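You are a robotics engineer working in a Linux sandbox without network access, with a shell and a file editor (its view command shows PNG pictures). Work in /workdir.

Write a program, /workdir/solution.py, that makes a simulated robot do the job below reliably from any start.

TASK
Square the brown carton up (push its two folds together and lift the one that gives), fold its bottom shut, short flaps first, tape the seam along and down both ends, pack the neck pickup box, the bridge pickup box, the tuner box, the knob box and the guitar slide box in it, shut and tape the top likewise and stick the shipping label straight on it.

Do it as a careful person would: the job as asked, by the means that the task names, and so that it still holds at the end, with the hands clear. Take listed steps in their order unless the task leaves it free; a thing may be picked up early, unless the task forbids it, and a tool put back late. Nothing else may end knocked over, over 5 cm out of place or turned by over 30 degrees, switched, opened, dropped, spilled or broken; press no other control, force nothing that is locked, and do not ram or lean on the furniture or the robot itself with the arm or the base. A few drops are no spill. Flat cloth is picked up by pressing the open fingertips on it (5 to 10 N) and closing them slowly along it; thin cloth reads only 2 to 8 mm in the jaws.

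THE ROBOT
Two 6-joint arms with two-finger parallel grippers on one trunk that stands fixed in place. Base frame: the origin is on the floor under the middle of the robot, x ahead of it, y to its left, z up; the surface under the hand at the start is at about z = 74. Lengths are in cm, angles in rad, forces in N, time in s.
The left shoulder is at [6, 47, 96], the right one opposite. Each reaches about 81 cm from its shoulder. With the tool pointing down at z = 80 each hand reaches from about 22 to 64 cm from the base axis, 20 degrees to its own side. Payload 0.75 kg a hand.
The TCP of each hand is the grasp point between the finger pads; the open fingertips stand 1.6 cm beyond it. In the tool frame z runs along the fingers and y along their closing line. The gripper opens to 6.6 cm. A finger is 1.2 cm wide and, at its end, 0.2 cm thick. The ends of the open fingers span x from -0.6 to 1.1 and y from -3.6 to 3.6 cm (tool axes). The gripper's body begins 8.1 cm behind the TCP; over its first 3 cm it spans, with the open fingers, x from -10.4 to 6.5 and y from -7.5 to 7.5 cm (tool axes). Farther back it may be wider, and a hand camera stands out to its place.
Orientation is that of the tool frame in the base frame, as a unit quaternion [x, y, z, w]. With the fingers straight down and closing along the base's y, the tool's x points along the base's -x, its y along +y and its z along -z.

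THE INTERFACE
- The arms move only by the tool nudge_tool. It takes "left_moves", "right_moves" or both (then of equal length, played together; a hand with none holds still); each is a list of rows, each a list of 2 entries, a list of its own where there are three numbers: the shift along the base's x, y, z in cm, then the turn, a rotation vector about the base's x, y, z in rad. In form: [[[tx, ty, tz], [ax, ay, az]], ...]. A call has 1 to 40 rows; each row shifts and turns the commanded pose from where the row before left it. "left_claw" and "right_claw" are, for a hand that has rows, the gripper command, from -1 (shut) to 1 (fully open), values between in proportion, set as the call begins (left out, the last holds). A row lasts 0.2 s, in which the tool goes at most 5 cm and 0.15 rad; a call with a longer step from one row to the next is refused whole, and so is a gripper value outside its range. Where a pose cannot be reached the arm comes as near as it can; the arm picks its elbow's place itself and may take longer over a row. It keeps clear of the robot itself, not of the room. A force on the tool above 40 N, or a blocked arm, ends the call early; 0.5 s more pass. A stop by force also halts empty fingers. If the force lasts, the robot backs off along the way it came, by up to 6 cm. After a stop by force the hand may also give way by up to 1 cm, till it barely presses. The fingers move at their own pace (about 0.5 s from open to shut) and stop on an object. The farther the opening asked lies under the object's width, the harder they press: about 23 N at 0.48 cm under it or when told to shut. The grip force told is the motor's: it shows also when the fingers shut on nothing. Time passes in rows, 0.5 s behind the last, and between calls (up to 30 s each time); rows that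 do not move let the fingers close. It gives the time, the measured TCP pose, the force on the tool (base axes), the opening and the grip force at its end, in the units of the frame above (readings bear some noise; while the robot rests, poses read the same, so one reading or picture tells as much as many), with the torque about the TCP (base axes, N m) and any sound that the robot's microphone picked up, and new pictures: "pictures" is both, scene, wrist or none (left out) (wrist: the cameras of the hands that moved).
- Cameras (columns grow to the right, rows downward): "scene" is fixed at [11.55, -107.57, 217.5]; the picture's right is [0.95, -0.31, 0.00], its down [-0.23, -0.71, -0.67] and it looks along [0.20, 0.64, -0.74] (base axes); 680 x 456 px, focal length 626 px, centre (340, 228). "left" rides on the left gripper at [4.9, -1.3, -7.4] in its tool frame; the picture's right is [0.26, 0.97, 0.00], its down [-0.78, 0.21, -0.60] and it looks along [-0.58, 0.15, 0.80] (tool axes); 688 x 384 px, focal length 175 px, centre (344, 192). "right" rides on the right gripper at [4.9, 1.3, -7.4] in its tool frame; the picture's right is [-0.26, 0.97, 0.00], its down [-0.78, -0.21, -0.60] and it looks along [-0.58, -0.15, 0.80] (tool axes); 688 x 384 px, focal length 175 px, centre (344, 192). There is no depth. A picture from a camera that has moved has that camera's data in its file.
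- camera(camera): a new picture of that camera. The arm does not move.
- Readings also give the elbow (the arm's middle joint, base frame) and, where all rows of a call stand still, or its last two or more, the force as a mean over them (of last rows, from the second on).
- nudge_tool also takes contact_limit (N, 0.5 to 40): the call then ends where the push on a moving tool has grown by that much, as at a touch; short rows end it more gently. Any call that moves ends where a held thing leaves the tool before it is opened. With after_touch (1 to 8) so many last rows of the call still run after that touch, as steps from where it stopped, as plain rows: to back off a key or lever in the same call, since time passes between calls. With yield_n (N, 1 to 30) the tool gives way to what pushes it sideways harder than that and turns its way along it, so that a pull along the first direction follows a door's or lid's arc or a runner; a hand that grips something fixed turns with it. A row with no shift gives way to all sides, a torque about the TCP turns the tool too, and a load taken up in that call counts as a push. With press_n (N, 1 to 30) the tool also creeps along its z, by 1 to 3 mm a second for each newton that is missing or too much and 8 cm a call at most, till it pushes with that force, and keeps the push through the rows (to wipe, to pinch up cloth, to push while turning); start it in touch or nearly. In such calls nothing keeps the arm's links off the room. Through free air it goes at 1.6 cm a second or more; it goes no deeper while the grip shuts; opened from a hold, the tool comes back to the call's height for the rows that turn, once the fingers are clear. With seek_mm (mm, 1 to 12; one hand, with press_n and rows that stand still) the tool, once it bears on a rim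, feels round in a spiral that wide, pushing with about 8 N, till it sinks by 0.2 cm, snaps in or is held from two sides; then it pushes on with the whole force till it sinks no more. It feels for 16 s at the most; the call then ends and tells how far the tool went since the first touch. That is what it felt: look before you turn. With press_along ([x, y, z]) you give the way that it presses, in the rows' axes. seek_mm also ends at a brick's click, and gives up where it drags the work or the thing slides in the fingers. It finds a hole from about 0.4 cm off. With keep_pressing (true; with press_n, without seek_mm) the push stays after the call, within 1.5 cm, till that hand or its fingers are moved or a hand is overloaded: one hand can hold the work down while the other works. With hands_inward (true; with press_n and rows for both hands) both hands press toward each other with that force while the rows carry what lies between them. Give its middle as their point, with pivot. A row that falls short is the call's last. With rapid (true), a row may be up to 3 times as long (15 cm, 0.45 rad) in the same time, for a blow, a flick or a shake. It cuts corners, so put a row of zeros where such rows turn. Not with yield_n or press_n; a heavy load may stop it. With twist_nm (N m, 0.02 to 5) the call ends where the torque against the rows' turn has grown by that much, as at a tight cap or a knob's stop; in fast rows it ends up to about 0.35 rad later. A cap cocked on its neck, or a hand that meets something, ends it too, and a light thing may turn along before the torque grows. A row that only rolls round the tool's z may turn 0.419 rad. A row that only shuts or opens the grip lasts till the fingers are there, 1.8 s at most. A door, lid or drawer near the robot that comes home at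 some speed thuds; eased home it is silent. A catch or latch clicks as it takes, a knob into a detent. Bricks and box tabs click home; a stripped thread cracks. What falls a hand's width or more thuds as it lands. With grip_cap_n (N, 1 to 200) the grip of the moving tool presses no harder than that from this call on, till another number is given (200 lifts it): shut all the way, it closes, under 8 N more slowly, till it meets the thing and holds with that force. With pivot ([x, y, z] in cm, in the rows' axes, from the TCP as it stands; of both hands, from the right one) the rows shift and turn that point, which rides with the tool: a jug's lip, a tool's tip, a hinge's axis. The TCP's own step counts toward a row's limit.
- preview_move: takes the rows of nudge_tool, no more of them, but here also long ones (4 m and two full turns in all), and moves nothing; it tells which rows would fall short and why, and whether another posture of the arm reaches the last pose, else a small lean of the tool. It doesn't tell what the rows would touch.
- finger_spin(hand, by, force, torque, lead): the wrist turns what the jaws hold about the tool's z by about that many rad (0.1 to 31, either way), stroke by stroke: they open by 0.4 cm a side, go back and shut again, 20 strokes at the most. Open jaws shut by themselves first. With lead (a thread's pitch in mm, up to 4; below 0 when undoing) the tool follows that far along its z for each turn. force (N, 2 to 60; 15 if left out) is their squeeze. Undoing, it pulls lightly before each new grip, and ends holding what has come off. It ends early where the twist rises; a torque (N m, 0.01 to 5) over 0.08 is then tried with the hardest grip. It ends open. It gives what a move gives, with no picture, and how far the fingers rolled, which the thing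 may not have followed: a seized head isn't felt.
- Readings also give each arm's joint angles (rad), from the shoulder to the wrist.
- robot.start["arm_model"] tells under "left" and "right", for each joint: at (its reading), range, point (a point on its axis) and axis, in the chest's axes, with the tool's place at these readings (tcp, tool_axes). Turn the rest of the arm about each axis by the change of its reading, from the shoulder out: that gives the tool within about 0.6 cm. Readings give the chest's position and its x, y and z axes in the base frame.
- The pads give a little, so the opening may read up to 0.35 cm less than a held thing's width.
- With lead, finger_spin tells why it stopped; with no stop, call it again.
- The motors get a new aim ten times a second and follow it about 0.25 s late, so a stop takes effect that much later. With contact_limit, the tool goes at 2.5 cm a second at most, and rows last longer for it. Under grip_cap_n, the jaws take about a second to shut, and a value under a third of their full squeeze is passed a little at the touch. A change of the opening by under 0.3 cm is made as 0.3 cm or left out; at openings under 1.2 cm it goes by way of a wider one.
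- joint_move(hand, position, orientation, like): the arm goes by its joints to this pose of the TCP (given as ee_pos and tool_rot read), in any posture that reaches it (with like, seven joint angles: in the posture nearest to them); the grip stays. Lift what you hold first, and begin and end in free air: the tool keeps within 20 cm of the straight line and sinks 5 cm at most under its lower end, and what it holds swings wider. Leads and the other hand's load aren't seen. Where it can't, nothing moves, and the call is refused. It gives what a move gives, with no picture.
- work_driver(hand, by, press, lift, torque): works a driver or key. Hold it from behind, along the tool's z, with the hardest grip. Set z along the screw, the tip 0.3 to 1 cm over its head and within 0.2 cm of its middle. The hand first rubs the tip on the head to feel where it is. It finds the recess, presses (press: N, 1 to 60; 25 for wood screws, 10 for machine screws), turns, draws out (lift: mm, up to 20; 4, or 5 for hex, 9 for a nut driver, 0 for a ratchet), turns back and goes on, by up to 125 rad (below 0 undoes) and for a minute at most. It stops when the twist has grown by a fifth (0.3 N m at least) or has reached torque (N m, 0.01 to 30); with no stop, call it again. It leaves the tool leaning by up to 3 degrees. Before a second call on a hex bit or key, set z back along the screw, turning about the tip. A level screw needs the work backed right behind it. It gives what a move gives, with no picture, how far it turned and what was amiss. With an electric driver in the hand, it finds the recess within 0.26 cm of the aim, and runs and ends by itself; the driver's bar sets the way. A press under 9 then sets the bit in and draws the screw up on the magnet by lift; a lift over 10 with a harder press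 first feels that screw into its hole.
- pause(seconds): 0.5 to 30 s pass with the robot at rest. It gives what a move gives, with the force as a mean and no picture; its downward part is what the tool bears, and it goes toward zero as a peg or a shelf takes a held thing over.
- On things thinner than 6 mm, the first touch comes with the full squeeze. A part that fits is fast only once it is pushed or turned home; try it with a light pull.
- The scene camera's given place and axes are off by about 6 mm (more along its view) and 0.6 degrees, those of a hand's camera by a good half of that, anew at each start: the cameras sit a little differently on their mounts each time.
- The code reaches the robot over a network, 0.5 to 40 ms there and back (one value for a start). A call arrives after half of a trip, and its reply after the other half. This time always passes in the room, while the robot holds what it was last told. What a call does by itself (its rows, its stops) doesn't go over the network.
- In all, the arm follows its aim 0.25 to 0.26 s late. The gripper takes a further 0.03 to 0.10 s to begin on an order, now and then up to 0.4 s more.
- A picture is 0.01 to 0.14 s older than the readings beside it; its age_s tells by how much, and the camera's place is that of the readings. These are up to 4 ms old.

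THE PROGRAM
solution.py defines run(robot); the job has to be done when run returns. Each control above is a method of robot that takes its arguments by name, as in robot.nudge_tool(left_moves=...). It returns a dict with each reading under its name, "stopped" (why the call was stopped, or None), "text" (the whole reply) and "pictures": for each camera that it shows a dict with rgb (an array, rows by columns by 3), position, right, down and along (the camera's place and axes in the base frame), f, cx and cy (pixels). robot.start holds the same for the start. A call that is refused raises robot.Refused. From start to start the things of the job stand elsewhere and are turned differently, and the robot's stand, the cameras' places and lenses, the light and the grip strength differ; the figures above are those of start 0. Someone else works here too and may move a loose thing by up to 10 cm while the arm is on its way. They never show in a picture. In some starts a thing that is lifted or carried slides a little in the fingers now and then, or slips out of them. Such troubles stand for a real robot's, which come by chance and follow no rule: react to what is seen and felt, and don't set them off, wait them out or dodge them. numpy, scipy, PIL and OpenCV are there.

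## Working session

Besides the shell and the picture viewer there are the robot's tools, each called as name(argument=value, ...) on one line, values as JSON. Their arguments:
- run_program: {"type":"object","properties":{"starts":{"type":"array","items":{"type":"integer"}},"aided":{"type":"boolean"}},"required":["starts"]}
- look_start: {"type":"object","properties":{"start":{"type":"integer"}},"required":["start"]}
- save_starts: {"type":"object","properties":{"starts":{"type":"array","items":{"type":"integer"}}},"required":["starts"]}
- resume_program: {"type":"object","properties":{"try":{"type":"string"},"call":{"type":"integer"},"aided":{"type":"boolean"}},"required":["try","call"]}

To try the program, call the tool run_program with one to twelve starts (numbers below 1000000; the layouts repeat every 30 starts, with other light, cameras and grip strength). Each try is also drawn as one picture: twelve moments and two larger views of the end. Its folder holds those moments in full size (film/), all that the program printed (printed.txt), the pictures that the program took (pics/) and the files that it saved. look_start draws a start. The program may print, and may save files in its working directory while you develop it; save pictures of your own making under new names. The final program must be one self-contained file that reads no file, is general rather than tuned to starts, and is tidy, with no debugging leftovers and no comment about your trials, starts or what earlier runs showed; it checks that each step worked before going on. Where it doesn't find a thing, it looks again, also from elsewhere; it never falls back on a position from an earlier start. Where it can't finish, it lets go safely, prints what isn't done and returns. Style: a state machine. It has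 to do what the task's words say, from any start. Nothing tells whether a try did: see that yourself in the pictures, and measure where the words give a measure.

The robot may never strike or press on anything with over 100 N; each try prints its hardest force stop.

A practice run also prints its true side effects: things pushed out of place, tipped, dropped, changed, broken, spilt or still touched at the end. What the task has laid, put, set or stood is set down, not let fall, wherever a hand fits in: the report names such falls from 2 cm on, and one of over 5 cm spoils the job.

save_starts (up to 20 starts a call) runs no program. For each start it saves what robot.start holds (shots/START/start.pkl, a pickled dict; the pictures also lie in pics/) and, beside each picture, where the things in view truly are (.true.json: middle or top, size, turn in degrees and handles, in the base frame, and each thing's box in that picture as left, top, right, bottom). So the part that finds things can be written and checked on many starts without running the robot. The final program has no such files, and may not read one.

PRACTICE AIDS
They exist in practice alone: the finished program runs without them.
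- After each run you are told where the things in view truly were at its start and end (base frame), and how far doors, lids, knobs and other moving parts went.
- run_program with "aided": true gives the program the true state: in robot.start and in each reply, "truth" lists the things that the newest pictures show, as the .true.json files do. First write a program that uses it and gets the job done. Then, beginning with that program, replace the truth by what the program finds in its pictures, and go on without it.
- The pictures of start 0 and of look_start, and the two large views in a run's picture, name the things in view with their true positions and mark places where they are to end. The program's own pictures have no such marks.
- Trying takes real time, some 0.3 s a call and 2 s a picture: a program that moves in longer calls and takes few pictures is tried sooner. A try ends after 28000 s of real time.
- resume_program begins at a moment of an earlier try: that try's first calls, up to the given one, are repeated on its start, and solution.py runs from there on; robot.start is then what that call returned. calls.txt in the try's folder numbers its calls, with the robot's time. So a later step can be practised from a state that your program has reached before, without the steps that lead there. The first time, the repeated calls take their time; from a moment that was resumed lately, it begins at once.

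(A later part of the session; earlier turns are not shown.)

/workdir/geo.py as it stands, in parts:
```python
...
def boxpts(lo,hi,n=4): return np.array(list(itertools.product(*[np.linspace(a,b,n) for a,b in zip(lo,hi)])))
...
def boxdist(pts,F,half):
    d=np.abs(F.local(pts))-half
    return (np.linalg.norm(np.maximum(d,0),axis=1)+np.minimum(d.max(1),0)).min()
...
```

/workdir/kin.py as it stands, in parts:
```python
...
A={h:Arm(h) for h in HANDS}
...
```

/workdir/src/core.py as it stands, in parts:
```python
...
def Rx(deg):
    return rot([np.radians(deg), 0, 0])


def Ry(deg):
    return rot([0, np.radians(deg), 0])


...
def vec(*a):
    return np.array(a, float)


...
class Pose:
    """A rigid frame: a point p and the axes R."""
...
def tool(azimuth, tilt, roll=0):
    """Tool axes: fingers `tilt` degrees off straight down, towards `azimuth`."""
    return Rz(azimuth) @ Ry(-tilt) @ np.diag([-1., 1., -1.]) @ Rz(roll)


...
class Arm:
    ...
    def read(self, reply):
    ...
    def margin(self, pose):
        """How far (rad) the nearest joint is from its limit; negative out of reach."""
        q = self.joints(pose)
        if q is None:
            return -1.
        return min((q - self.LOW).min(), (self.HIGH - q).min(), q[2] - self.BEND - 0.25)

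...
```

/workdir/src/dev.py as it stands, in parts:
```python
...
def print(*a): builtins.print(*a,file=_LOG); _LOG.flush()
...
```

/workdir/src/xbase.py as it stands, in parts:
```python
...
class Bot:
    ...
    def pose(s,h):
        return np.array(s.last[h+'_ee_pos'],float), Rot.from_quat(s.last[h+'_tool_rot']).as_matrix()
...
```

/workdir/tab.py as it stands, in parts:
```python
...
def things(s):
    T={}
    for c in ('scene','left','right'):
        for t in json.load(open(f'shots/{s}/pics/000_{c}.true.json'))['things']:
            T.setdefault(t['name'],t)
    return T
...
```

```bash
cd /workdir && cat src/truth.py src/dev.py src/t1.py src/r4.py mk.sh mock.py last.sh mont.py util.py tab.py
```

```text
def things(b,*cams):
    T={}
    for c in cams or ('scene',):
        T.update({t['name']:t for t in look(b,c)['truth']})
    return T
def wall(b):
    """true frame of the front wall: u, v (toward the top), w (into the carton)"""
    for cam in ('scene','left','right'):
        T=things(b,cam)
        g=lambda n:T.get('brown carton '+n)
        if 'brown carton' in T and T['brown carton']['tilt']<5:
            c=T['brown carton']; return Pose(vec(c['centre'][0],c['centre'][1],74),Rz(c['yaw'])),T
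        if g('inside'):
            i=g('inside'); R=Rz(i['yaw'])
            return Pose(vec(i['top'][0],i['top'][1],74)+R@vec(0,4.5,0),R),T
PARTS={'front bottom flap':((0,-5.05,-8.15),(-1,0,0)),'front top flap':((0,5.05,-8.15),(1,0,0)),'back bottom flap':((0,-5.05,8.15),(1,0,0)),'back top flap':((0,5.05,8.15),(-1,0,0)),
 'right bottom flap':((11.15,-4.7,0),(0,0,-1)),'right top flap':((11.15,4.7,0),(0,0,1)),'left bottom flap':((-11.15,-4.7,0),(0,0,1)),'left top flap':((-11.15,4.7,0),(0,0,-1)),
 'right wall':((11.15,0,0),(0,-1,0)),'left wall':((-11.15,0,0),(0,-1,0)),'back wall':((0,0,8.15),(0,-1,0))}
def boxpose(T):
    A=[];B=[];a=[];bb=[]
    for n,(p,ax) in PARTS.items():
        t=T.get('brown carton '+n)
        if t: A.append(p);B.append(t['centre' if 'wall' in n else 'pivot']);a.append(ax);bb.append(t['axis'])
    A,B,a,bb=(np.array(x,float) for x in (A,B,a,bb))
    R=Rotation.align_vectors(np.vstack([B-B.mean(0),bb*8]),np.vstack([A-A.mean(0),a*8]))[0].as_matrix()
    return Pose(B.mean(0)-R@A.mean(0),R)
class Truth:
    def see_flat(b): return wall(b)[0]
    def see_tube(b):
        P,T=wall(b)
        for n in ('right wall','left wall'):
            if 'brown carton '+n in T: return P,T['brown carton '+n]['now']
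        return P,180-T['brown carton back wall']['now']
    def see_gun(b):
        for cam in ('scene','right','left'):
            t=things(b,cam).get('red tape gun')
            if t: return Pose(t['centre'],Rz(t['yaw']))
        return b.peek_gun()
    def peek_gun(b):
        b.travel(95,right=place((42,-30,95),tool(0,25,0)))
        t=things(b,'right','scene')['red tape gun']; return Pose(t['centre'],Rz(t['yaw']))
    def see_box(b):
        if MOCK: return b.K
        T=things(b,'scene'); 
        if sum('brown carton '+n in T for n in PARTS)<3: T.update(things(b,'left','right'))
        K=boxpose(T)
        print('BOX t',b.reply['time_s'],K.p,'u',K.R[:,0],'v',K.R[:,1],' '.join(''.join(w[0] for w in n.split()[2:])+'=%.0f'%t['now'] for n,t in sorted(T.items()) if 'now' in t and abs(t['now'])>1.5))
        return K

import builtins,pickle,json
MOCK=globals().get('MOCK',False)
np.set_printoptions(precision=2, suppress=True, linewidth=170, legacy='1.25')
_LOG=open('log.txt','w')
def print(*a): builtins.print(*a,file=_LOG); _LOG.flush()
_take=Body.take
TRUTH={}
def take(s,o):
    _take(s,o)
    for t in o.get('truth',[]) or []: TRUTH[t['name']]=t
    if o.get('stopped'): print('STOP',o['stopped'][:90])
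    extra=[l for l in o.get('text','').split('\n') if l and not l.startswith(('left_','right_','time_s','chest','left joints','right joints','truth','stopped','picture','stops so'))]
    if extra and o is not s.robot.start: print('  TXT',str(extra)[:400])
    return o
Body.take=take
def sh(b,h,tag='',part=TIP,F=None):
    a=b.arm[h]; p=a.pose(part)
    print(tag,h[0],'tip',(p if F is None else F.local(p)).round(2),'F',a.force.round(),'w',a.width)
def cart(b,tag=''):
    T={t['name']:t for t in b.reply['truth']}
    s=' '.join(''.join(w[0] for w in n.split()[2:])+'=%.0f'%t['now'] for n,t in sorted(T.items()) if 'now' in t)
    c=T.get('brown carton'); i=T.get('brown carton inside')
    print(tag,'t',b.reply['time_s'],s,(c['centre'],c['yaw'],c['tilt']) if c else '', (i['top'],i['yaw']) if i else '')
def look(b,*cams):
    for c in cams:
        o=b.robot.camera(camera=c)
        for t in o.get('truth',[]) or []: TRUTH[t['name']]=t
    return o
CAMS={'left':(vec(4.9,-1.3,-7.4),np.array([[.26,.97,0],[-.78,.21,-.6],[-.58,.15,.8]])),'right':(vec(4.9,1.3,-7.4),np.array([[-.26,.97,0],[-.78,-.21,-.6],[-.58,-.15,.8]]))}
def aim(h,tgt,dist,R,px=(344,120)):
    c,A=CAMS[h]; d=unit(A.T@vec((px[0]-344)/175,(px[1]-192)/175,1))
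    return place(tgt,R,c+dist*d)
def where(b):
    """true frame of the front wall (lying carton)"""
    o=look(b,'scene'); T={t['name']:t for t in o['truth']}
    if 'brown carton' in T:
        c=T['brown carton']; return Pose(vec(c['centre'][0],c['centre'][1],74),Rz(c['yaw']))
    i=T['brown carton inside']; R=Rz(i['yaw'])
    return Pose(vec(i['top'][0],i['top'][1],74)+R@vec(0,4.5,0),R)
def ang(b,tag=''):
    o=look(b,'scene'); T={t['name']:t for t in o['truth']}
    s=' '.join(''.join(w[0] for w in n.split()[2:])+'=%.0f'%t['now'] for n,t in sorted(T.items()) if 'now' in t and abs(t['now'])>1.5)
    c=T.get('brown carton')
    print(tag,'t',b.reply['time_s'],s,(c['centre'],c['yaw'],c['tilt']) if c else '')
class Job(Truth,Squaring,Turning,Shutting,Carrying,Taping,Body): pass
def run(robot):
    self=b=Job(robot); b.K=STATION@Pose((0,0,ON_SKIRT),Rz(-90)); F=level(b.see_box()); b.off=vec(.9,.3,.5)
    at = lambda y, z, lean: F @ gun_at(vec(0, y, z) - self.off, lean) @ WIELD
    try:
        self.move(right=[at(15.5, -.5, 54), at(16, 11, 35)], step=1); print(self.heard())
        self.move(right=[at(5, 11, 0), at(-18, 10, -45)]); look(b,'left','scene')
        b.move(left=[b.left.goal+UP*4,b.left.goal+vec(-4,14,6)]); b.rest_gun(PARK); b.see_box(); b.flip(MIDDLE); b.see_box()
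    except (Failed,AssertionError) as e: print('FAILED',repr(e)); b.see_box()
class Job(Truth,Squaring,Turning,Shutting,Carrying,Taping,Body): pass
def run(robot):
    b=Job(robot); b.K=Pose((53,3,82.3),Rz(-90)); b.see_gun=lambda:PARK
    try:
        T=STATION+UP*ON_SKIRT
        b.K=T@Pose(R=Rz(-90)); b.tape()
        b.move(left=[b.left.goal+UP*4,b.left.goal+vec(-4,14,6)]); b.rest_gun(PARK); b.see_box(); b.flip(MIDDLE); b.see_box()
    except (Failed,AssertionError) as e: print('FAILED',repr(e)); b.see_box()
#!/bin/bash
cd /workdir; cat src/core.py src/dev.py "$@" > solution.py; python3 -m py_compile solution.py
"""kinematic stand-in for the robot: catches python errors and unreachable poses"""
import sys,os,pickle,runpy,numpy as np,json,copy
from scipy.spatial.transform import Rotation as Rot
s=int(sys.argv[1]) if len(sys.argv)>1 else 0
st=pickle.load(open(f'/workdir/shots/{s}/start.pkl','rb'))
from tab import things
if len(sys.argv)>2: st['right_ee_pos']=[35,-15,92]
os.chdir('/workdir'); TR=list(things(s).values())
os.makedirs('/tmp/mock',exist_ok=True); os.chdir('/tmp/mock')
sys.path.insert(0,'/workdir'); import geo,kin
for h in ('left','right'):
    e=os.environ.get(h[0].upper()+'Q')
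    if e:
        A=geo.Arm(h); q=np.array(eval(e)); P=A.forward(q); st[h+'_ee_pos']=P.p.tolist(); st[h+'_tool_rot']=Rot.from_matrix(P.R).as_quat().tolist(); st[h+'_joint angles']=np.insert(q*A.signs,2,0).tolist()
G=runpy.run_path('/workdir/solution.py',init_globals={'MOCK':True})
W=set()
def warn(n,h,k,*a):
    if (n,h,k) not in W: W.add((n,h,k)); import traceback; print('mock:',k,h,[f'{f.name}:{f.lineno}' for f in traceback.extract_stack() if 'solution' in f.filename][1:3],*a)
class R:
    class Refused(Exception): pass
    def __init__(s):
        s.o=dict(st); s.o['truth']=TR; s.start=dict(s.o); s.n=0; s.q={}
    def nudge_tool(s,**k):
        n=0; seq={h:[geo.Pose(s.o[h+'_ee_pos'],Rot.from_quat(s.o[h+'_tool_rot']).as_matrix())] for h in ('left','right')}
        for h in ('left','right'):
            if h+'_claw' in k: s.o[h+'_grip_width']=(k[h+'_claw']+1)*3.3
            if h+'_moves' not in k: continue
            p=np.array(s.o[h+'_ee_pos']);M=Rot.from_quat(s.o[h+'_tool_rot']); n=len(k[h+'_moves']); assert 0<n<=40
            for t,a in k[h+'_moves']:
                assert np.linalg.norm(t)<=5 and np.linalg.norm(a)<=.15,('row',h,t,a)
                p=p+t;M=Rot.from_rotvec(a)*M
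                P=geo.Pose(p,M.as_matrix()); seq[h].append(P); A=geo.Arm(h); w=s.o[h+'_grip_width']; q0=s.q.get(h,np.delete(s.o[h+'_joint angles'],2)*A.signs); q=A.joints(P,q0)
                if q is None: warn(s.n,h,'reach',p); continue
                s.q[h]=q
                if min((q-A.LOW).min(),(A.HIGH-q).min())<.08 or q[2]<.42: warn(s.n,h,'limit',p,q)
                if abs(q-q0).max()>.45: warn(s.n,h,'fast joint',p,q)
                if geo.plat(P,w,16,83)<1.5: warn(s.n,h,'platform',p,geo.plat(P,w,16,83))
            s.o[h+'_ee_pos']=p.tolist();s.o[h+'_tool_rot']=M.as_quat().tolist()
            A=G['Arm'](h);P=G['Pose'](p,M.as_matrix());q=A.joints(P,np.delete(s.o[h+'_joint angles'],2)*A.signs)
            q=s.q.get(h)
            if q is not None: s.o[h+'_joint angles']=np.insert(q*A.signs,2,0).tolist()
        d=min(kin.dist(*[kin.cloud(h,seq[h][min(i,len(seq[h])-1)],s.o[h+'_grip_width']) for h in seq]) for i in range(0,n+1,2))
        if d<3: warn(s.n,'both','arms',round(d,1))
        s.n+=1;s.o['time_s']+=.5+.2*n; s.o['text']='';s.o['stopped']=None
        return dict(s.o)
    def joint_move(s,hand,position,orientation,like):
        s.o[hand+'_ee_pos']=position; s.o[hand+'_tool_rot']=orientation; s.o[hand+'_joint angles']=like; s.q[hand]=np.delete(like,2)*geo.Arm(hand).signs; s.n+=1; s.o['time_s']+=4
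        return dict(s.o)
    def camera(s,camera): return dict(pictures={camera:st['pictures'][camera]},truth=TR,text='')
    def preview_move(s,**k): return dict(text='')
    def pause(s,seconds): return dict(s.o)
r=R();G['run'](r);os.system('grep FAILED log.txt');print('mock ok',r.n,'calls',round(r.o['time_s']),'s')
#!/bin/bash
# last.sh [cols] : logs of the newest run number
n=$(ls /workdir/runs | sort | tail -1 | cut -c1-3); date
for d in /workdir/runs/${n}_*; do echo $d; cut -c1-${1:-170} $(find $d -name log.txt) | grep -v "stops so far"; done
import sys
from PIL import Image, ImageDraw
def mont(files,out,cols=2,scale=1.0,crop=None):
    ims=[Image.open(f).convert('RGB') for f in files]
    if crop: ims=[i.crop(crop) for i in ims]
    ims=[i.resize((int(i.width*scale),int(i.height*scale)),Image.LANCZOS) for i in ims]
    w=max(i.width for i in ims);h=max(i.height for i in ims)
    W=Image.new('RGB',(w*cols,h*((len(ims)+cols-1)//cols)))
    for k,i in enumerate(ims):
        ImageDraw.Draw(i).text((3,3),files[k].split('/')[-1][:-4],fill=(255,255,0))
        W.paste(i,(w*(k%cols),h*(k//cols)))
    W.save(out)
if __name__=='__main__':
    import argparse
    a=argparse.ArgumentParser(); a.add_argument('files',nargs='+'); a.add_argument('-c',type=int,default=2); a.add_argument('-s',type=float,default=1); a.add_argument('-k'); a.add_argument('-o',default='/workdir/pics/v.png')
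    a=a.parse_args(); mont(a.files,a.o,a.c,a.s,tuple(map(int,a.k.split(','))) if a.k else None)
import numpy as np, json, cv2
from PIL import Image
exec(open('/workdir/src/xbase.py').read()); exec(open('/workdir/src/xkin.py').read())
def load(f):
    f=f[:-4] if f.endswith('.png') else f
    c={k:(np.array(v) if isinstance(v,list) else v) for k,v in json.load(open(f+'.json')).items()}
    c['rgb']=np.array(Image.open(f+'.png').convert('RGB')); return c
def proj(c,P):
    d=np.asarray(P,float)-c['position']; z=d@c['along']
    return np.stack([c['cx']+c['f']*(d@c['right'])/z,c['cy']+c['f']*(d@c['down'])/z],-1)
def back(c,u,v,z):
    d=c['along']+c['right']*(u-c['cx'])/c['f']+c['down']*(v-c['cy'])/c['f']
    return c['position']+d*(z-c['position'][2])/d[2]
def rect(c,o,yaw,z,xr,yr,k=25,grid=True):
    xs=np.arange(xr[0],xr[1],1/k); ys=np.arange(yr[1],yr[0],-1/k)
    X,Y=np.meshgrid(xs,ys); P=np.stack([X,Y,0*X],-1)@Rz(yaw).T+[o[0],o[1],z]
    uv=(proj(c,P)-.5).astype(np.float32); im=cv2.remap(c['rgb'],uv[...,0],uv[...,1],cv2.INTER_CUBIC)
    if grid:
        for x in range(int(xr[0]),int(xr[1])):
            for y in range(int(yr[0]),int(yr[1])):
                cv2.circle(im,(int((x-xr[0])*k),int((yr[1]-y)*k)),2 if x%5==0 and y%5==0 else 1,(0,0,255) if x or y else (0,255,0),-1)
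    return im
import json,pickle,numpy as np
def things(s):
    T={}
    for c in ('scene','left','right'):
        for t in json.load(open(f'shots/{s}/pics/000_{c}.true.json'))['things']:
            T.setdefault(t['name'],t)
    return T
if __name__=='__main__':
    names=set()
    for s in range(30):
        T=things(s); names|=set(T)
    print(names)
    for n in ['brown carton inside','red tape gun','shipping label','neck pickup box','bridge pickup box','tuner box','knob box','guitar slide box']:
        print(n)
        for s in range(30):
            t=things(s).get(n)
            if t: print('  ',s,t.get('centre',t.get('top')),t['size'],t['yaw'],t.get('handles',''), end=';' if s%2==0 else '\n')
            else: print('  ',s,None)
```

```bash
cd /workdir && ls runs/090_start7 runs/090_start7/film runs/090_start7/pics | head -80; tail -5 runs/090_start7/calls.txt | cut -c1-200; ./last.sh 170 | tail -40; cat kin.py; cat geo.py | head -40
```

```text
runs/090_start7:
calls.txt
film
film.png
log.txt
pics
printed.txt
solution.py

runs/090_start7/film:
00_219s.png
01_246s.png
02_277s.png
03_299s.png
04_326s.png
05_326s.png
06_345s.png
07_347s.png
08_357s.png
09_364s.png
10_368s.png
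11_369s.png

runs/090_start7/pics:
237_scene.json
237_scene.png
240_left.json
240_left.png
241_scene.json
241_scene.png
250_scene.json
250_scene.png
251_scene.json
251_scene.png
262_scene.json
262_scene.png
264_scene.json
264_scene.png
266_scene.json
266_scene.png
268_scene.json
268_scene.png
270_scene.json
270_scene.png
272_scene.json
272_scene.png
274_scene.json
274_scene.png
276_scene.json
276_scene.png
278_scene.json
278_scene.png
231 365.8 s camera
232 367.8 s nudge_tool
233 367.8 s camera
234 369.3 s nudge_tool
235 369.3 s camera
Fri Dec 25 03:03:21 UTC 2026
/workdir/runs/090_start7
BOX t 299.4 [ 42.21 -16.    87.13] u [ 0.6 -0.8  0. ] v [-0. -0. -1.] bbf=90 bw=90 fbf=90 lbf=90 lw=90 rbf=90 rw=90
  TXT ['heard: snap']
heard: snap
lay r tip [ 48.78 -62.5   75.55] F [-7.  2.  6.] w 2.17
BOX t 326.2 [ 42.18 -16.01  87.14] u [ 0.6 -0.8  0. ] v [ 0. -0. -1.] bbf=90 bw=90 fbf=90 lbf=90 lw=90
BOX t 326.2 [ 42.18 -16.01  87.14] u [ 0.6 -0.8  0. ] v [ 0. -0. -1.] bbf=90 bw=90 fbf=90 lbf=90 lw=90
clasp l [-0.09  9.75 -2.27] [-13.  23.   9.] 0 w0.0 r [ -0.63 -13.13  -2.41] [ 22. -13.  -8.] 4 w6.6
BOX t 344.8 [ 42.95 -17.6   87.16] u [ 0.59 -0.81  0.  ] v [ 0. -0. -1.] bbf=90 fbf=90 lbf=90 lw=90 rbf=90 rw=90
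lifted l [-0.08  9.91  1.59] [ -2.   1. -10.] 2 w0.0 r [ -0.49 -12.86   3.36] [21. -8. -4.] 4 w6.6
BOX t 346.9 [ 43.04 -17.1   91.16] u [ 0.56 -0.81  0.15] v [ 0.08 -0.13 -0.99] bbf=90 fbf=90 lbf=90 lw=90 rbf=90 rw=90
over l [ 1.8  11.26  7.67] [-8. 13.  3.] 3 w0.0 r [  2.05 -11.77   7.51] [ 8. -7. -7.] 3 w6.6
BOX t 351.4 [44.35 -0.05 91.65] u [-0.01 -1.    0.08] v [-0.   -0.08 -1.  ] bbf=90 bw=90 fbf=90 lbf=90 lw=90 rbf=90 rw=90
turned l [ 2.12 11.56  7.69] [-6. 12.  2.] 3 w0.0 r [  2.02 -11.36   7.77] [ -7. -14.   5.] 3 w6.6
BOX t 357.0 [43.02  0.3  90.86] u [-0.1  -0.99  0.  ] v [ 0.99 -0.1  -0.  ] bbf=90 bw=90 fbf=90 lbf=90 lw=90 rw=90
turned l [ 2.1  11.47  7.72] [-4. 12.  2.] 3 w0.0 r [  2.   -11.61   7.34] [ 9. -7. -7.] 3 w6.6
BOX t 362.5 [43.96  0.21 88.98] u [-0.02 -0.99 -0.1 ] v [ 0.01 -0.1   0.99] bbf=90 bw=90 fbf=90 lbf=90 lw=90 rw=90
low l [ 1.95 11.5   1.83] [-6. 13.  4.] 3 w0.0 r [  1.83 -11.59   1.54] [ -6. -14.   4.] 3 w6.6
BOX t 364.3 [43.83  0.24 83.2 ] u [-0.02 -1.   -0.09] v [ 0.01 -0.09  1.  ] bbf=90 bw=90 fbf=90 lbf=90 lw=90 rw=90
down l [ 1.97 11.53 -0.13] [-7. 13.  4.] 3 w0.0 r [  1.79 -11.58  -0.42] [ -6. -14.   5.] 3 w6.6
BOX t 365.8 [43.82  0.25 81.22] u [-0.01 -1.   -0.09] v [ 0.   -0.09  1.  ] bbf=90 bw=90 fbf=90 lbf=90 lw=90 rw=90
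loose l [ 0.04 13.13  3.57] [ 7. -4. -8.] 0 w0.0 r [  0.13 -13.26   3.36] [ 6.  3. -8.] 0 w6.6
BOX t 367.8 [42.93  0.11 79.23] u [ 0.06 -1.   -0.  ] v [-0. -0.  1.] bw=90 fbf=90 lbf=90 lw=90 rw=90
BOX t 369.3 [42.93  0.11 79.23] u [ 0.06 -1.   -0.  ] v [-0. -0.  1.] bbf=90 bw=90 fbf=90 lbf=90 lw=90
"""dev: arm clearances and kinematic checks"""
exec(open('/workdir/geo.py').read().split("if __name__")[0])
from scipy.spatial import cKDTree
A={h:Arm(h) for h in HANDS}
def body2():
    return np.vstack([boxpts((-2.5,-7.5,-11.1),(2.5,7.5,-8.1),6),boxpts((-10.4,-2.5,-14),(-3,2.5,-8.8),5),boxpts((3,-3,-11.5),(7,3.5,-7.2)),boxpts((-3,-3,-22),(3,3,-11),5)])
def elbow(arm,q):
    a=q[1]+arm.BEND; return arm.shoulder+rot([0,0,q[0]])@(arm.UPPER*vec(np.sin(a),0,np.cos(a)))
def cloud(h,pose,width=0,fing=True):
    arm=A[h]; q=arm.joints(pose); P=[pose(body2())]+([pose(fingers(width))] if fing else [])
    if q is not None:
        e=elbow(arm,q); w=pose(0,0,-20); d=unit(w-e); n=unit(np.cross(d,UP)); m=np.cross(d,n)
        P.append(np.array([e+t*(w-e)+3*(np.cos(a)*n+np.sin(a)*m) for t in np.linspace(0,1,16) for a in np.arange(8)*np.pi/4]))
    return np.vstack(P)
def dist(a,b): return cKDTree(a).query(b)[0].min()
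def gunpts():
    c=lambda x,y,r,z0,z1:[(x+r*np.cos(a),y+r*np.sin(a),z) for a in np.arange(24)*np.pi/12 for z in np.linspace(z0,z1,3)]
    return np.array(c(2.7,.75,5.5,-2.9,2.9)+c(14.1,-5,1.25,-2.9,2.9)+list(boxpts((-15.35,-3,-2.9),(-3.4,-.5,.5),5)))
def gunpose(roller,lean,az=0):
    R=Rz(az)@Ry(-lean)@np.array([[0,1,0],[0,0,-1],[-1,0,0.]])
    return place(roller,R,(14.1,-5,0))
def follow(h,poses,near=None,n=6):
    arm=A[h]; Q=[]; q=near
    for a,b in zip(poses,poses[1:]):
        for t in np.linspace(0,1,n):
            q=arm.joints(a.toward(b,t),q)
            if q is None: return None
            Q.append(q)
    return np.array(Q)
def qmargin(Q): return min((Q-Arm.LOW).min(),(Arm.HIGH-Q).min(),Q[:,2].min()-Arm.BEND-.25)
"""dev: gripper point model, clearances"""
exec(open('/workdir/src/core.py').read())
import itertools
np.set_printoptions(precision=2, suppress=True, linewidth=170)
def boxpts(lo,hi,n=4): return np.array(list(itertools.product(*[np.linspace(a,b,n) for a,b in zip(lo,hi)])))
def body(width=0):
    h=width/2
    return dict(rail=boxpts((-3,-7.5,-11.1),(3,7.5,-8.1),6),lump=boxpts((-10.4,-2.1,-11.1),(-3,2.1,-8.1)),cam=boxpts((3,-2,-11.1),(6.5,2,-7.4)),wrist=boxpts((-3,-3,-22),(3,3,-11)))
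def fingers(width=0,start=0.):
    P=[]
    for s in (-1,1):
        for t in np.linspace(start,1,8):
            z=1.6-9.7*t
            for x in (-.35-2.65*t,.85+2.15*t):
                for y in (0,.2+3*t): P.append((x,s*(width/2+y),z))
    return np.array(P)
def allpts(width=0): return np.vstack(list(body(width).values())+[fingers(width)])
def boxdist(pts,F,half):
    d=np.abs(F.local(pts))-half
    return (np.linalg.norm(np.maximum(d,0),axis=1)+np.minimum(d.max(1),0)).min()
def plat(pose,width=0,x0=20,z0=83):
    p=pose(allpts(width)); d=np.stack([p[:,0]-x0,p[:,2]-z0],1)
    return (np.linalg.norm(np.maximum(d,0),axis=1)+np.minimum(d.max(1),0)).min()
if __name__=='__main__':
    D={(90,0):((23,29,31,36),(20,23,26,30)),(90,-30):((23,28,32,34),(20,23,26,29)),(0,0):((19,27,31,37),(17,18,19,29)),(0,-30):((22,27,29,34),(19,20,21,28))}
    for x0,z0 in ((20,83),(16,83),(14,84),(14,82)):
        r=[plat(place((x,12,z),tool(az,t,roll)),6.6,x0,z0) for (roll,az),v in D.items() for z,xs in zip((74.5,82),v) for t,x in zip((0,30,45,60),xs)]
        print(x0,z0,np.array(r).round(1),np.std(r))
```

View /workdir/start0/pics/000_scene.png

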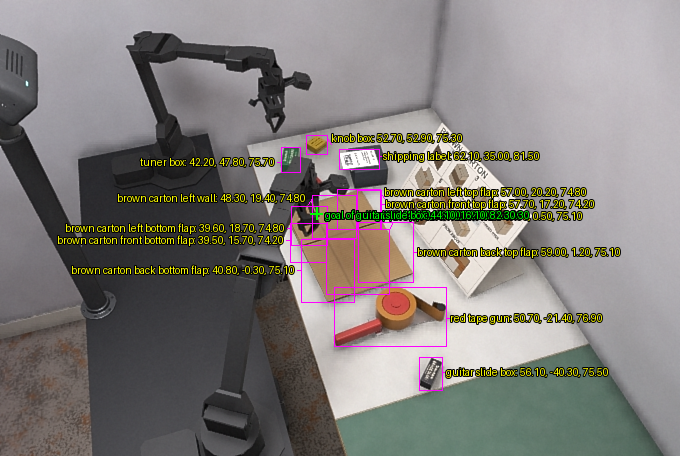

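```bash
cd /workdir && sed -n 190,236p runs/090_start7/calls.txt | tr '\n' ';'; echo; python3 mont.py runs/090_start7/film/0[5-9]*.png runs/090_start7/film/11*.png -c 3 -s 0.75; python3 - <<'E'
from tab import things
for n,t in things(7).items(): print(n,{k:v for k,v in t.items() if k not in('name','box')})
E
```

```text
190 291.0 s camera;191 291.0 s camera;192 292.6 s nudge_tool;193 295.5 s nudge_tool;194 295.5 s camera;195 299.4 s nudge_tool;196 299.4 s camera;197 303.8 s nudge_tool;198 309.1 s nudge_tool;199 309.1 s camera;200 309.1 s camera;201 311.3 s nudge_tool;202 316.7 s nudge_tool;203 318.8 s nudge_tool;204 319.5 s nudge_tool;205 323.2 s nudge_tool;206 324.7 s nudge_tool;207 326.2 s nudge_tool;208 326.3 s camera;209 326.3 s camera;210 329.4 s nudge_tool;211 331.1 s joint_move;212 332.6 s nudge_tool;213 339.8 s nudge_tool;214 340.9 s nudge_tool;215 341.6 s nudge_tool;216 342.3 s nudge_tool;217 343.0 s nudge_tool;218 344.8 s nudge_tool;219 344.8 s camera;220 346.9 s nudge_tool;221 346.9 s camera;222 351.4 s nudge_tool;223 351.5 s camera;224 357.0 s nudge_tool;225 357.0 s camera;226 362.5 s nudge_tool;227 362.6 s camera;228 364.3 s nudge_tool;229 364.3 s camera;230 365.8 s nudge_tool;231 365.8 s camera;232 367.8 s nudge_tool;233 367.8 s camera;234 369.3 s nudge_tool;235 369.3 s camera;
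neck pickup box {'centre': [34.3, 33.8, 75.8], 'size': [8.5, 5.0, 3.6], 'yaw': -113.0, 'tilt': 0, 'foot_top_z': [74.0, 77.6]}
brown carton inside {'top': [44.3, 14.0, 82.3], 'size': [20.8, 14.8], 'yaw': -90.0}
bridge pickup box {'centre': [49.5, 39.4, 75.8], 'size': [8.5, 5.0, 3.6], 'yaw': 130.0, 'tilt': 0, 'foot_top_z': [74.0, 77.6]}
tuner box {'centre': [37.9, 51.3, 75.7], 'size': [9.0, 5.2, 3.4], 'yaw': 65.0, 'tilt': 0, 'foot_top_z': [74.0, 77.4]}
knob box {'centre': [52.6, 52.6, 75.3], 'size': [5.5, 5.0, 2.6], 'yaw': -135.0, 'tilt': 0, 'foot_top_z': [74.0, 76.6]}
guitar slide box {'centre': [56.0, -43.1, 75.5], 'size': [7.2, 3.0, 3.0], 'yaw': 74.0, 'tilt': 0, 'foot_top_z': [74.0, 77.0]}
shipping label {'centre': [59.3, 38.0, 81.5], 'size': [7.6, 11.4, 0.0], 'yaw': -90.0, 'tilt': 0, 'foot_top_z': [81.4, 81.6]}
brown carton back bottom flap {'centre': [39.7, -2.0, 75.1], 'handles': [[36.4, -5.6, 75.1]], 'moves': 'turns', 'axis': [0.0, -1.0, 0.0], 'pivot': [43.7, -2.0, 75.1], 'now': 0.0, 'shut_open': [90.0, 0.0]}
brown carton right bottom flap {'centre': [40.1, -5.0, 74.5], 'handles': [[36.8, -2.4, 74.4]], 'moves': 'turns', 'axis': [0.0, 1.0, -0.03], 'pivot': [44.1, -5.0, 74.5], 'now': -0.0, 'shut_open': [90.0, 0.0]}
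brown carton front bottom flap {'centre': [39.7, 14.0, 74.2], 'handles': [[36.4, 17.6, 74.2]], 'moves': 'turns', 'axis': [0.0, 1.0, 0.0], 'pivot': [43.7, 14.0, 74.2], 'now': 0.0, 'shut_open': [90.0, 0.0]}
brown carton left bottom flap {'centre': [40.1, 17.0, 74.8], 'handles': [[36.8, 14.4, 74.9]], 'moves': 'turns', 'axis': [0.0, -1.0, 0.03], 'pivot': [44.1, 17.0, 74.8], 'now': 0.0, 'shut_open': [90.0, 0.0]}
brown carton back wall {'centre': [48.8, -2.0, 75.1], 'moves': 'turns', 'axis': [-1.0, 0.0, 0.0], 'pivot': [48.8, -13.0, 74.9], 'now': 178.0, 'shut_open': [90.0, 0.0]}
brown carton right wall {'centre': [48.8, -5.0, 74.5], 'moves': 'turns', 'axis': [-1.0, 0.0, 0.0], 'pivot': [48.8, 3.0, 74.3], 'now': 2.0, 'shut_open': [90.0, 0.0]}
brown carton left wall {'centre': [48.8, 17.0, 74.8], 'moves': 'turns', 'axis': [-1.0, 0.0, 0.0], 'pivot': [48.8, 9.0, 74.9], 'now': 2.0, 'shut_open': [90.0, 0.0]}
brown carton back top flap {'centre': [57.9, -2.0, 75.1], 'handles': [[61.2, -2.0, 75.1]], 'moves': 'turns', 'axis': [0.0, 1.0, 0.0], 'pivot': [53.9, -2.0, 75.1], 'now': 0.0, 'shut_open': [90.0, 0.0]}
brown carton right top flap {'centre': [57.5, -5.0, 74.5], 'handles': [[60.8, -5.0, 74.5]], 'moves': 'turns', 'axis': [0.0, -1.0, 0.03], 'pivot': [53.5, -5.0, 74.5], 'now': -0.0, 'shut_open': [90.0, 0.0]}
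```

View /workdir/pics/v.png

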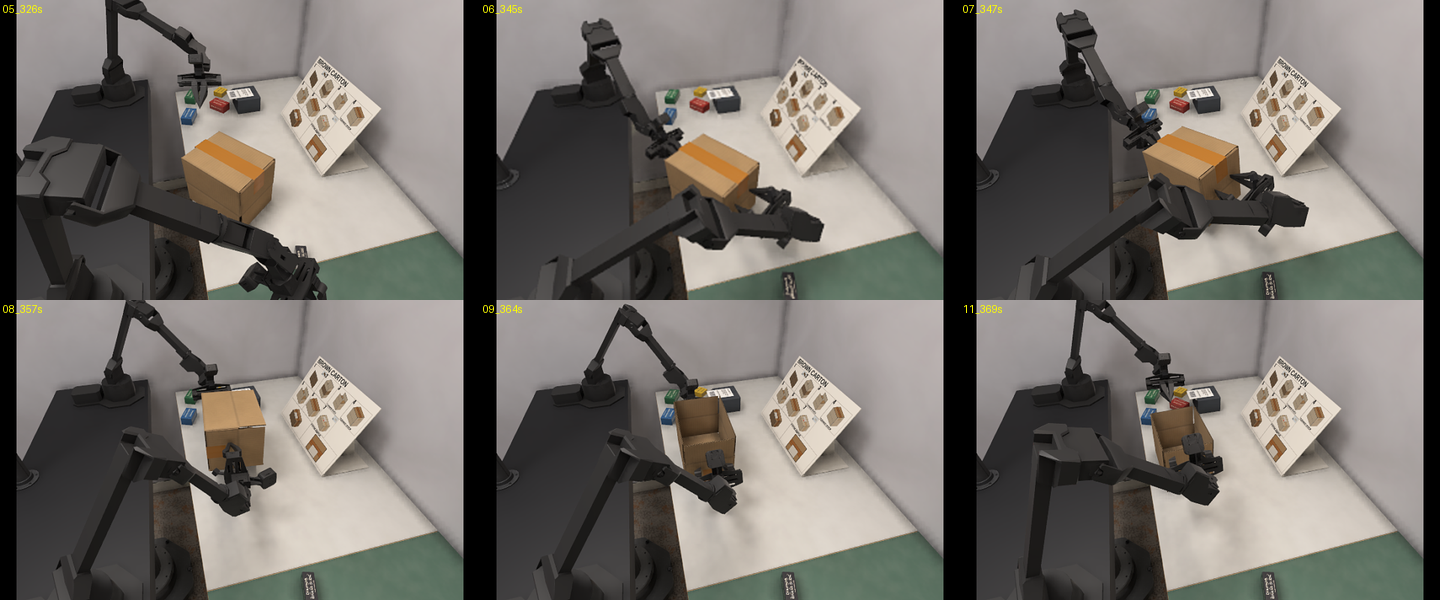

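```bash
cd /workdir && cat > pk.py <<'E'
exec(open('/workdir/kin.py').read())
def parts(al=-50,ash=-29):
    P=[]
    for s in (-1,1):
        P.append(('wx%d'%s,Pose((s*8.15,0,0)),vec(.15,11.3,5.05))); P.append(('wy%d'%s,Pose((0,s*11.15,0)),vec(8.3,.15,4.7)))
        P.append(('fx%d'%s,Pose((s*8.15,0,5.05),Ry(-s*al))@Pose((0,0,4)),vec(.15,11,4))); P.append(('fy%d'%s,Pose((0,s*11.15,4.7),Rx(s*ash))@Pose((0,0,4)),vec(8,.15,4)))
    return P
def dense(width):
    P=[]
    for s in (-1,1):
        for t in np.linspace(0,1,25):
            z=1.6-9.7*t
            for x in (-.35-2.65*t,.25,.85+2.15*t):
                for y in (0,.2+3*t): P.append((x,s*(width/2+y),z))
    return np.vstack([P,boxpts((-2.5,-7.5,-11.1),(2.5,7.5,-8.1),10),boxpts((-10.4,-2.5,-14),(-3,2.5,-8.8),8),boxpts((3,-3,-11.5),(7,3.5,-7.2),7),boxpts((-3,-3,-22),(3,3,-11),5)])
def clear(pose,w,**k):
    p=pose(dense(w)); return min((round(boxdist(p,F,h),1),n) for n,F,h in parts(**k))
if __name__=='__main__':
  for cy in (0,4):
    F=Pose((42,cy,79.25))
    print('carton y',cy)
    for name,h,x,y,z,w in (('neck','left',1,-5.5,-1.1,5.8),('neck','left',1,-4,-1.1,5.8),('neck','left',1,-2.5,-1.1,5.8),('bridge','left',1,2,-1.1,5.8),('bridge','left',1,4,-1.1,5.8),('tuner','left',1,-4,2.3,6),('slide','right',1,7.5,-1.7,3.8),('slide','right',1,-6.5,-1.7,3.8)):
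        s=1 if h=='left' else -1
        for fw in (8,16):
            print(name,y,'fw',fw,end=': ')
            for lean in (0,5,10,15,20,30):
                P=Pose((x,y,z),Rx(-s*lean)@tool(0,fw)); print('%d: %s %.2f'%(lean,clear(P,w),A[h].margin(F@P)),end=' | ')
            print()
E
python3 pk.py | sed 's/np.float64//g; s/[()]//g'
```

```text
carton y 0
neck -5.5 fw 8: 0: -0.1, 'fy-1' -1.00 | 5: 0.1, 'fy-1' -1.00 | 10: 1.0, 'fx-1' 0.03 | 15: 0.9, 'fx-1' 0.13 | 20: 0.6, 'fx1' 0.20 | 30: -0.0, 'fx1' 0.28 | 
neck -5.5 fw 16: 0: -0.1, 'fy-1' -1.00 | 5: -0.1, 'fy-1' 0.03 | 10: -0.1, 'fx-1' 0.13 | 15: -0.1, 'fx-1' 0.20 | 20: -0.1, 'fx-1' 0.25 | 30: -0.1, 'fx-1' 0.32 | 
neck -4 fw 8: 0: 0.5, 'fy-1' -1.00 | 5: 1.0, 'wx-1' 0.01 | 10: 1.0, 'fx-1' 0.13 | 15: 0.9, 'fx-1' 0.20 | 20: 0.6, 'fx1' 0.25 | 30: -0.0, 'fx1' 0.32 | 
neck -4 fw 16: 0: 0.0, 'fx-1' 0.01 | 5: -0.1, 'wx-1' 0.13 | 10: -0.1, 'fx-1' 0.20 | 15: -0.1, 'fx-1' 0.26 | 20: -0.1, 'fx-1' 0.30 | 30: -0.1, 'fx-1' 0.36 | 
neck -2.5 fw 8: 0: 1.1, 'fx-1' -0.03 | 5: 1.0, 'wx-1' 0.12 | 10: 1.0, 'fx-1' 0.20 | 15: 0.9, 'fx-1' 0.26 | 20: 0.6, 'fx1' 0.30 | 30: -0.0, 'fx1' 0.36 | 
neck -2.5 fw 16: 0: 0.0, 'fx-1' 0.12 | 5: -0.1, 'wx-1' 0.20 | 10: -0.1, 'fx-1' 0.26 | 15: -0.1, 'fx-1' 0.31 | 20: -0.1, 'fx-1' 0.34 | 30: -0.1, 'fx-1' 0.39 | 
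bridge 2 fw 8: 0: 1.1, 'fx-1' 0.24 | 5: 1.0, 'wx-1' 0.30 | 10: 0.4, 'fy1' 0.35 | 15: -0.1, 'fy1' 0.39 | 20: 0.3, 'fy1' 0.42 | 30: -0.1, 'wy1' 0.45 | 
bridge 2 fw 16: 0: 0.0, 'fx-1' 0.30 | 5: -0.1, 'wx-1' 0.35 | 10: -0.1, 'fx-1' 0.39 | 15: -0.1, 'fx-1' 0.43 | 20: -0.1, 'fx-1' 0.45 | 30: -0.1, 'fx-1' 0.49 | 
bridge 4 fw 8: 0: 0.5, 'fy1' 0.31 | 5: -0.1, 'fy1' 0.36 | 10: -0.1, 'fy1' 0.40 | 15: -0.1, 'fy1' 0.43 | 20: -0.1, 'wy1' 0.46 | 30: -0.1, 'wy1' 0.49 | 
bridge 4 fw 16: 0: 0.0, 'fx-1' 0.36 | 5: -0.1, 'fy1' 0.41 | 10: -0.1, 'fx-1' 0.44 | 15: -0.1, 'fx-1' 0.47 | 20: -0.1, 'fx-1' 0.50 | 30: -0.1, 'fx-1' 0.52 | 
tuner -4 fw 8: 0: 2.1, 'fy-1' -1.00 | 5: 2.7, 'fy-1' -0.03 | 10: 2.7, 'fx-1' 0.17 | 15: 2.4, 'fx-1' 0.25 | 20: 2.0, 'fx-1' 0.31 | 30: 1.3, 'fx-1' 0.38 | 
tuner -4 fw 16: 0: 1.8, 'fx-1' -0.00 | 5: 1.6, 'fx-1' 0.17 | 10: 1.3, 'fx-1' 0.25 | 15: 1.0, 'fx-1' 0.31 | 20: 0.7, 'fx-1' 0.36 | 30: 0.3, 'fx-1' 0.42 | 
slide 7.5 fw 8: 0: -0.1, 'fy1' -1.00 | 5: -0.1, 'fy1' -1.00 | 10: -0.1, 'fy1' -1.00 | 15: -0.1, 'fy1' -0.01 | 20: 0.1, 'fx1' 0.10 | 30: -0.1, 'fx1' 0.20 | 
slide 7.5 fw 16: 0: -0.1, 'fy1' -1.00 | 5: -0.1, 'fx-1' -1.00 | 10: -0.1, 'fx-1' -0.02 | 15: -0.1, 'fx-1' 0.10 | 20: -0.1, 'fx-1' 0.17 | 30: -0.1, 'fx-1' 0.25 | 
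slide -6.5 fw 8: 0: -0.1, 'fy-1' 0.37 | 5: -0.1, 'fy-1' 0.41 | 10: -0.1, 'fy-1' 0.45 | 15: -0.1, 'fy-1' 0.48 | 20: -0.1, 'fy-1' 0.50 | 30: -0.1, 'fy-1' 0.52 | 
slide -6.5 fw 16: 0: -0.1, 'fy-1' 0.42 | 5: -0.1, 'fx-1' 0.45 | 10: -0.1, 'fx-1' 0.49 | 15: -0.1, 'fx-1' 0.51 | 20: -0.1, 'fx-1' 0.53 | 30: -0.1, 'fx-1' 0.55 | 
carton y 4
neck -5.5 fw 8: 0: -0.1, 'fy-1' 0.08 | 5: 0.1, 'fy-1' 0.17 | 10: 1.0, 'fx-1' 0.24 | 15: 0.9, 'fx-1' 0.29 | 20: 0.6, 'fx1' 0.33 | 30: -0.0, 'fx1' 0.38 | 
neck -5.5 fw 16: 0: -0.1, 'fy-1' 0.17 | 5: -0.1, 'fy-1' 0.24 | 10: -0.1, 'fx-1' 0.29 | 15: -0.1, 'fx-1' 0.34 | 20: -0.1, 'fx-1' 0.37 | 30: -0.1, 'fx-1' 0.41 | 
neck -4 fw 8: 0: 0.5, 'fy-1' 0.16 | 5: 1.0, 'wx-1' 0.23 | 10: 1.0, 'fx-1' 0.29 | 15: 0.9, 'fx-1' 0.33 | 20: 0.6, 'fx1' 0.37 | 30: -0.0, 'fx1' 0.41 | 
neck -4 fw 16: 0: 0.0, 'fx-1' 0.23 | 5: -0.1, 'wx-1' 0.29 | 10: -0.1, 'fx-1' 0.34 | 15: -0.1, 'fx-1' 0.38 | 20: -0.1, 'fx-1' 0.41 | 30: -0.1, 'fx-1' 0.45 | 
neck -2.5 fw 8: 0: 1.1, 'fx-1' 0.23 | 5: 1.0, 'wx-1' 0.29 | 10: 1.0, 'fx-1' 0.33 | 15: 0.9, 'fx-1' 0.37 | 20: 0.6, 'fx1' 0.40 | 30: -0.0, 'fx1' 0.44 | 
neck -2.5 fw 16: 0: 0.0, 'fx-1' 0.29 | 5: -0.1, 'wx-1' 0.34 | 10: -0.1, 'fx-1' 0.38 | 15: -0.1, 'fx-1' 0.42 | 20: -0.1, 'fx-1' 0.44 | 30: -0.1, 'fx-1' 0.48 | 
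bridge 2 fw 8: 0: 1.1, 'fx-1' 0.37 | 5: 1.0, 'wx-1' 0.41 | 10: 0.4, 'fy1' 0.45 | 15: -0.1, 'fy1' 0.48 | 20: 0.3, 'fy1' 0.50 | 30: -0.1, 'wy1' 0.53 | 
bridge 2 fw 16: 0: 0.0, 'fx-1' 0.42 | 5: -0.1, 'wx-1' 0.45 | 10: -0.1, 'fx-1' 0.49 | 15: -0.1, 'fx-1' 0.51 | 20: -0.1, 'fx-1' 0.54 | 30: -0.1, 'fx-1' 0.56 | 
bridge 4 fw 8: 0: 0.5, 'fy1' 0.42 | 5: -0.1, 'fy1' 0.46 | 10: -0.1, 'fy1' 0.49 | 15: -0.1, 'fy1' 0.52 | 20: -0.1, 'wy1' 0.54 | 30: -0.1, 'wy1' 0.56 | 
bridge 4 fw 16: 0: 0.0, 'fx-1' 0.46 | 5: -0.1, 'fy1' 0.50 | 10: -0.1, 'fx-1' 0.53 | 15: -0.1, 'fx-1' 0.55 | 20: -0.1, 'fx-1' 0.57 | 30: -0.1, 'fx-1' 0.59 | 
tuner -4 fw 8: 0: 2.1, 'fy-1' 0.21 | 5: 2.7, 'fy-1' 0.28 | 10: 2.7, 'fx-1' 0.34 | 15: 2.4, 'fx-1' 0.39 | 20: 2.0, 'fx-1' 0.43 | 30: 1.3, 'fx-1' 0.48 | 
tuner -4 fw 16: 0: 1.8, 'fx-1' 0.28 | 5: 1.6, 'fx-1' 0.35 | 10: 1.3, 'fx-1' 0.40 | 15: 1.0, 'fx-1' 0.44 | 20: 0.7, 'fx-1' 0.47 | 30: 0.3, 'fx-1' 0.52 | 
slide 7.5 fw 8: 0: -0.1, 'fy1' -1.00 | 5: -0.1, 'fy1' -1.00 | 10: -0.1, 'fy1' -1.00 | 15: -0.1, 'fy1' -1.00 | 20: 0.1, 'fx1' -1.00 | 30: -0.1, 'fx1' 0.02 | 
slide 7.5 fw 16: 0: -0.1, 'fy1' -1.00 | 5: -0.1, 'fx-1' -1.00 | 10: -0.1, 'fx-1' -1.00 | 15: -0.1, 'fx-1' -1.00 | 20: -0.1, 'fx-1' -1.00 | 30: -0.1, 'fx-1' 0.10 | 
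slide -6.5 fw 8: 0: -0.1, 'fy-1' 0.25 | 5: -0.1, 'fy-1' 0.31 | 10: -0.1, 'fy-1' 0.35 | 15: -0.1, 'fy-1' 0.39 | 20: -0.1, 'fy-1' 0.42 | 30: -0.1, 'fy-1' 0.45 | 
slide -6.5 fw 16: 0: -0.1, 'fy-1' 0.31 | 5: -0.1, 'fx-1' 0.36 | 10: -0.1, 'fx-1' 0.39 | 15: -0.1, 'fx-1' 0.43 | 20: -0.1, 'fx-1' 0.45 | 30: -0.1, 'fx-1' 0.48 | 
```

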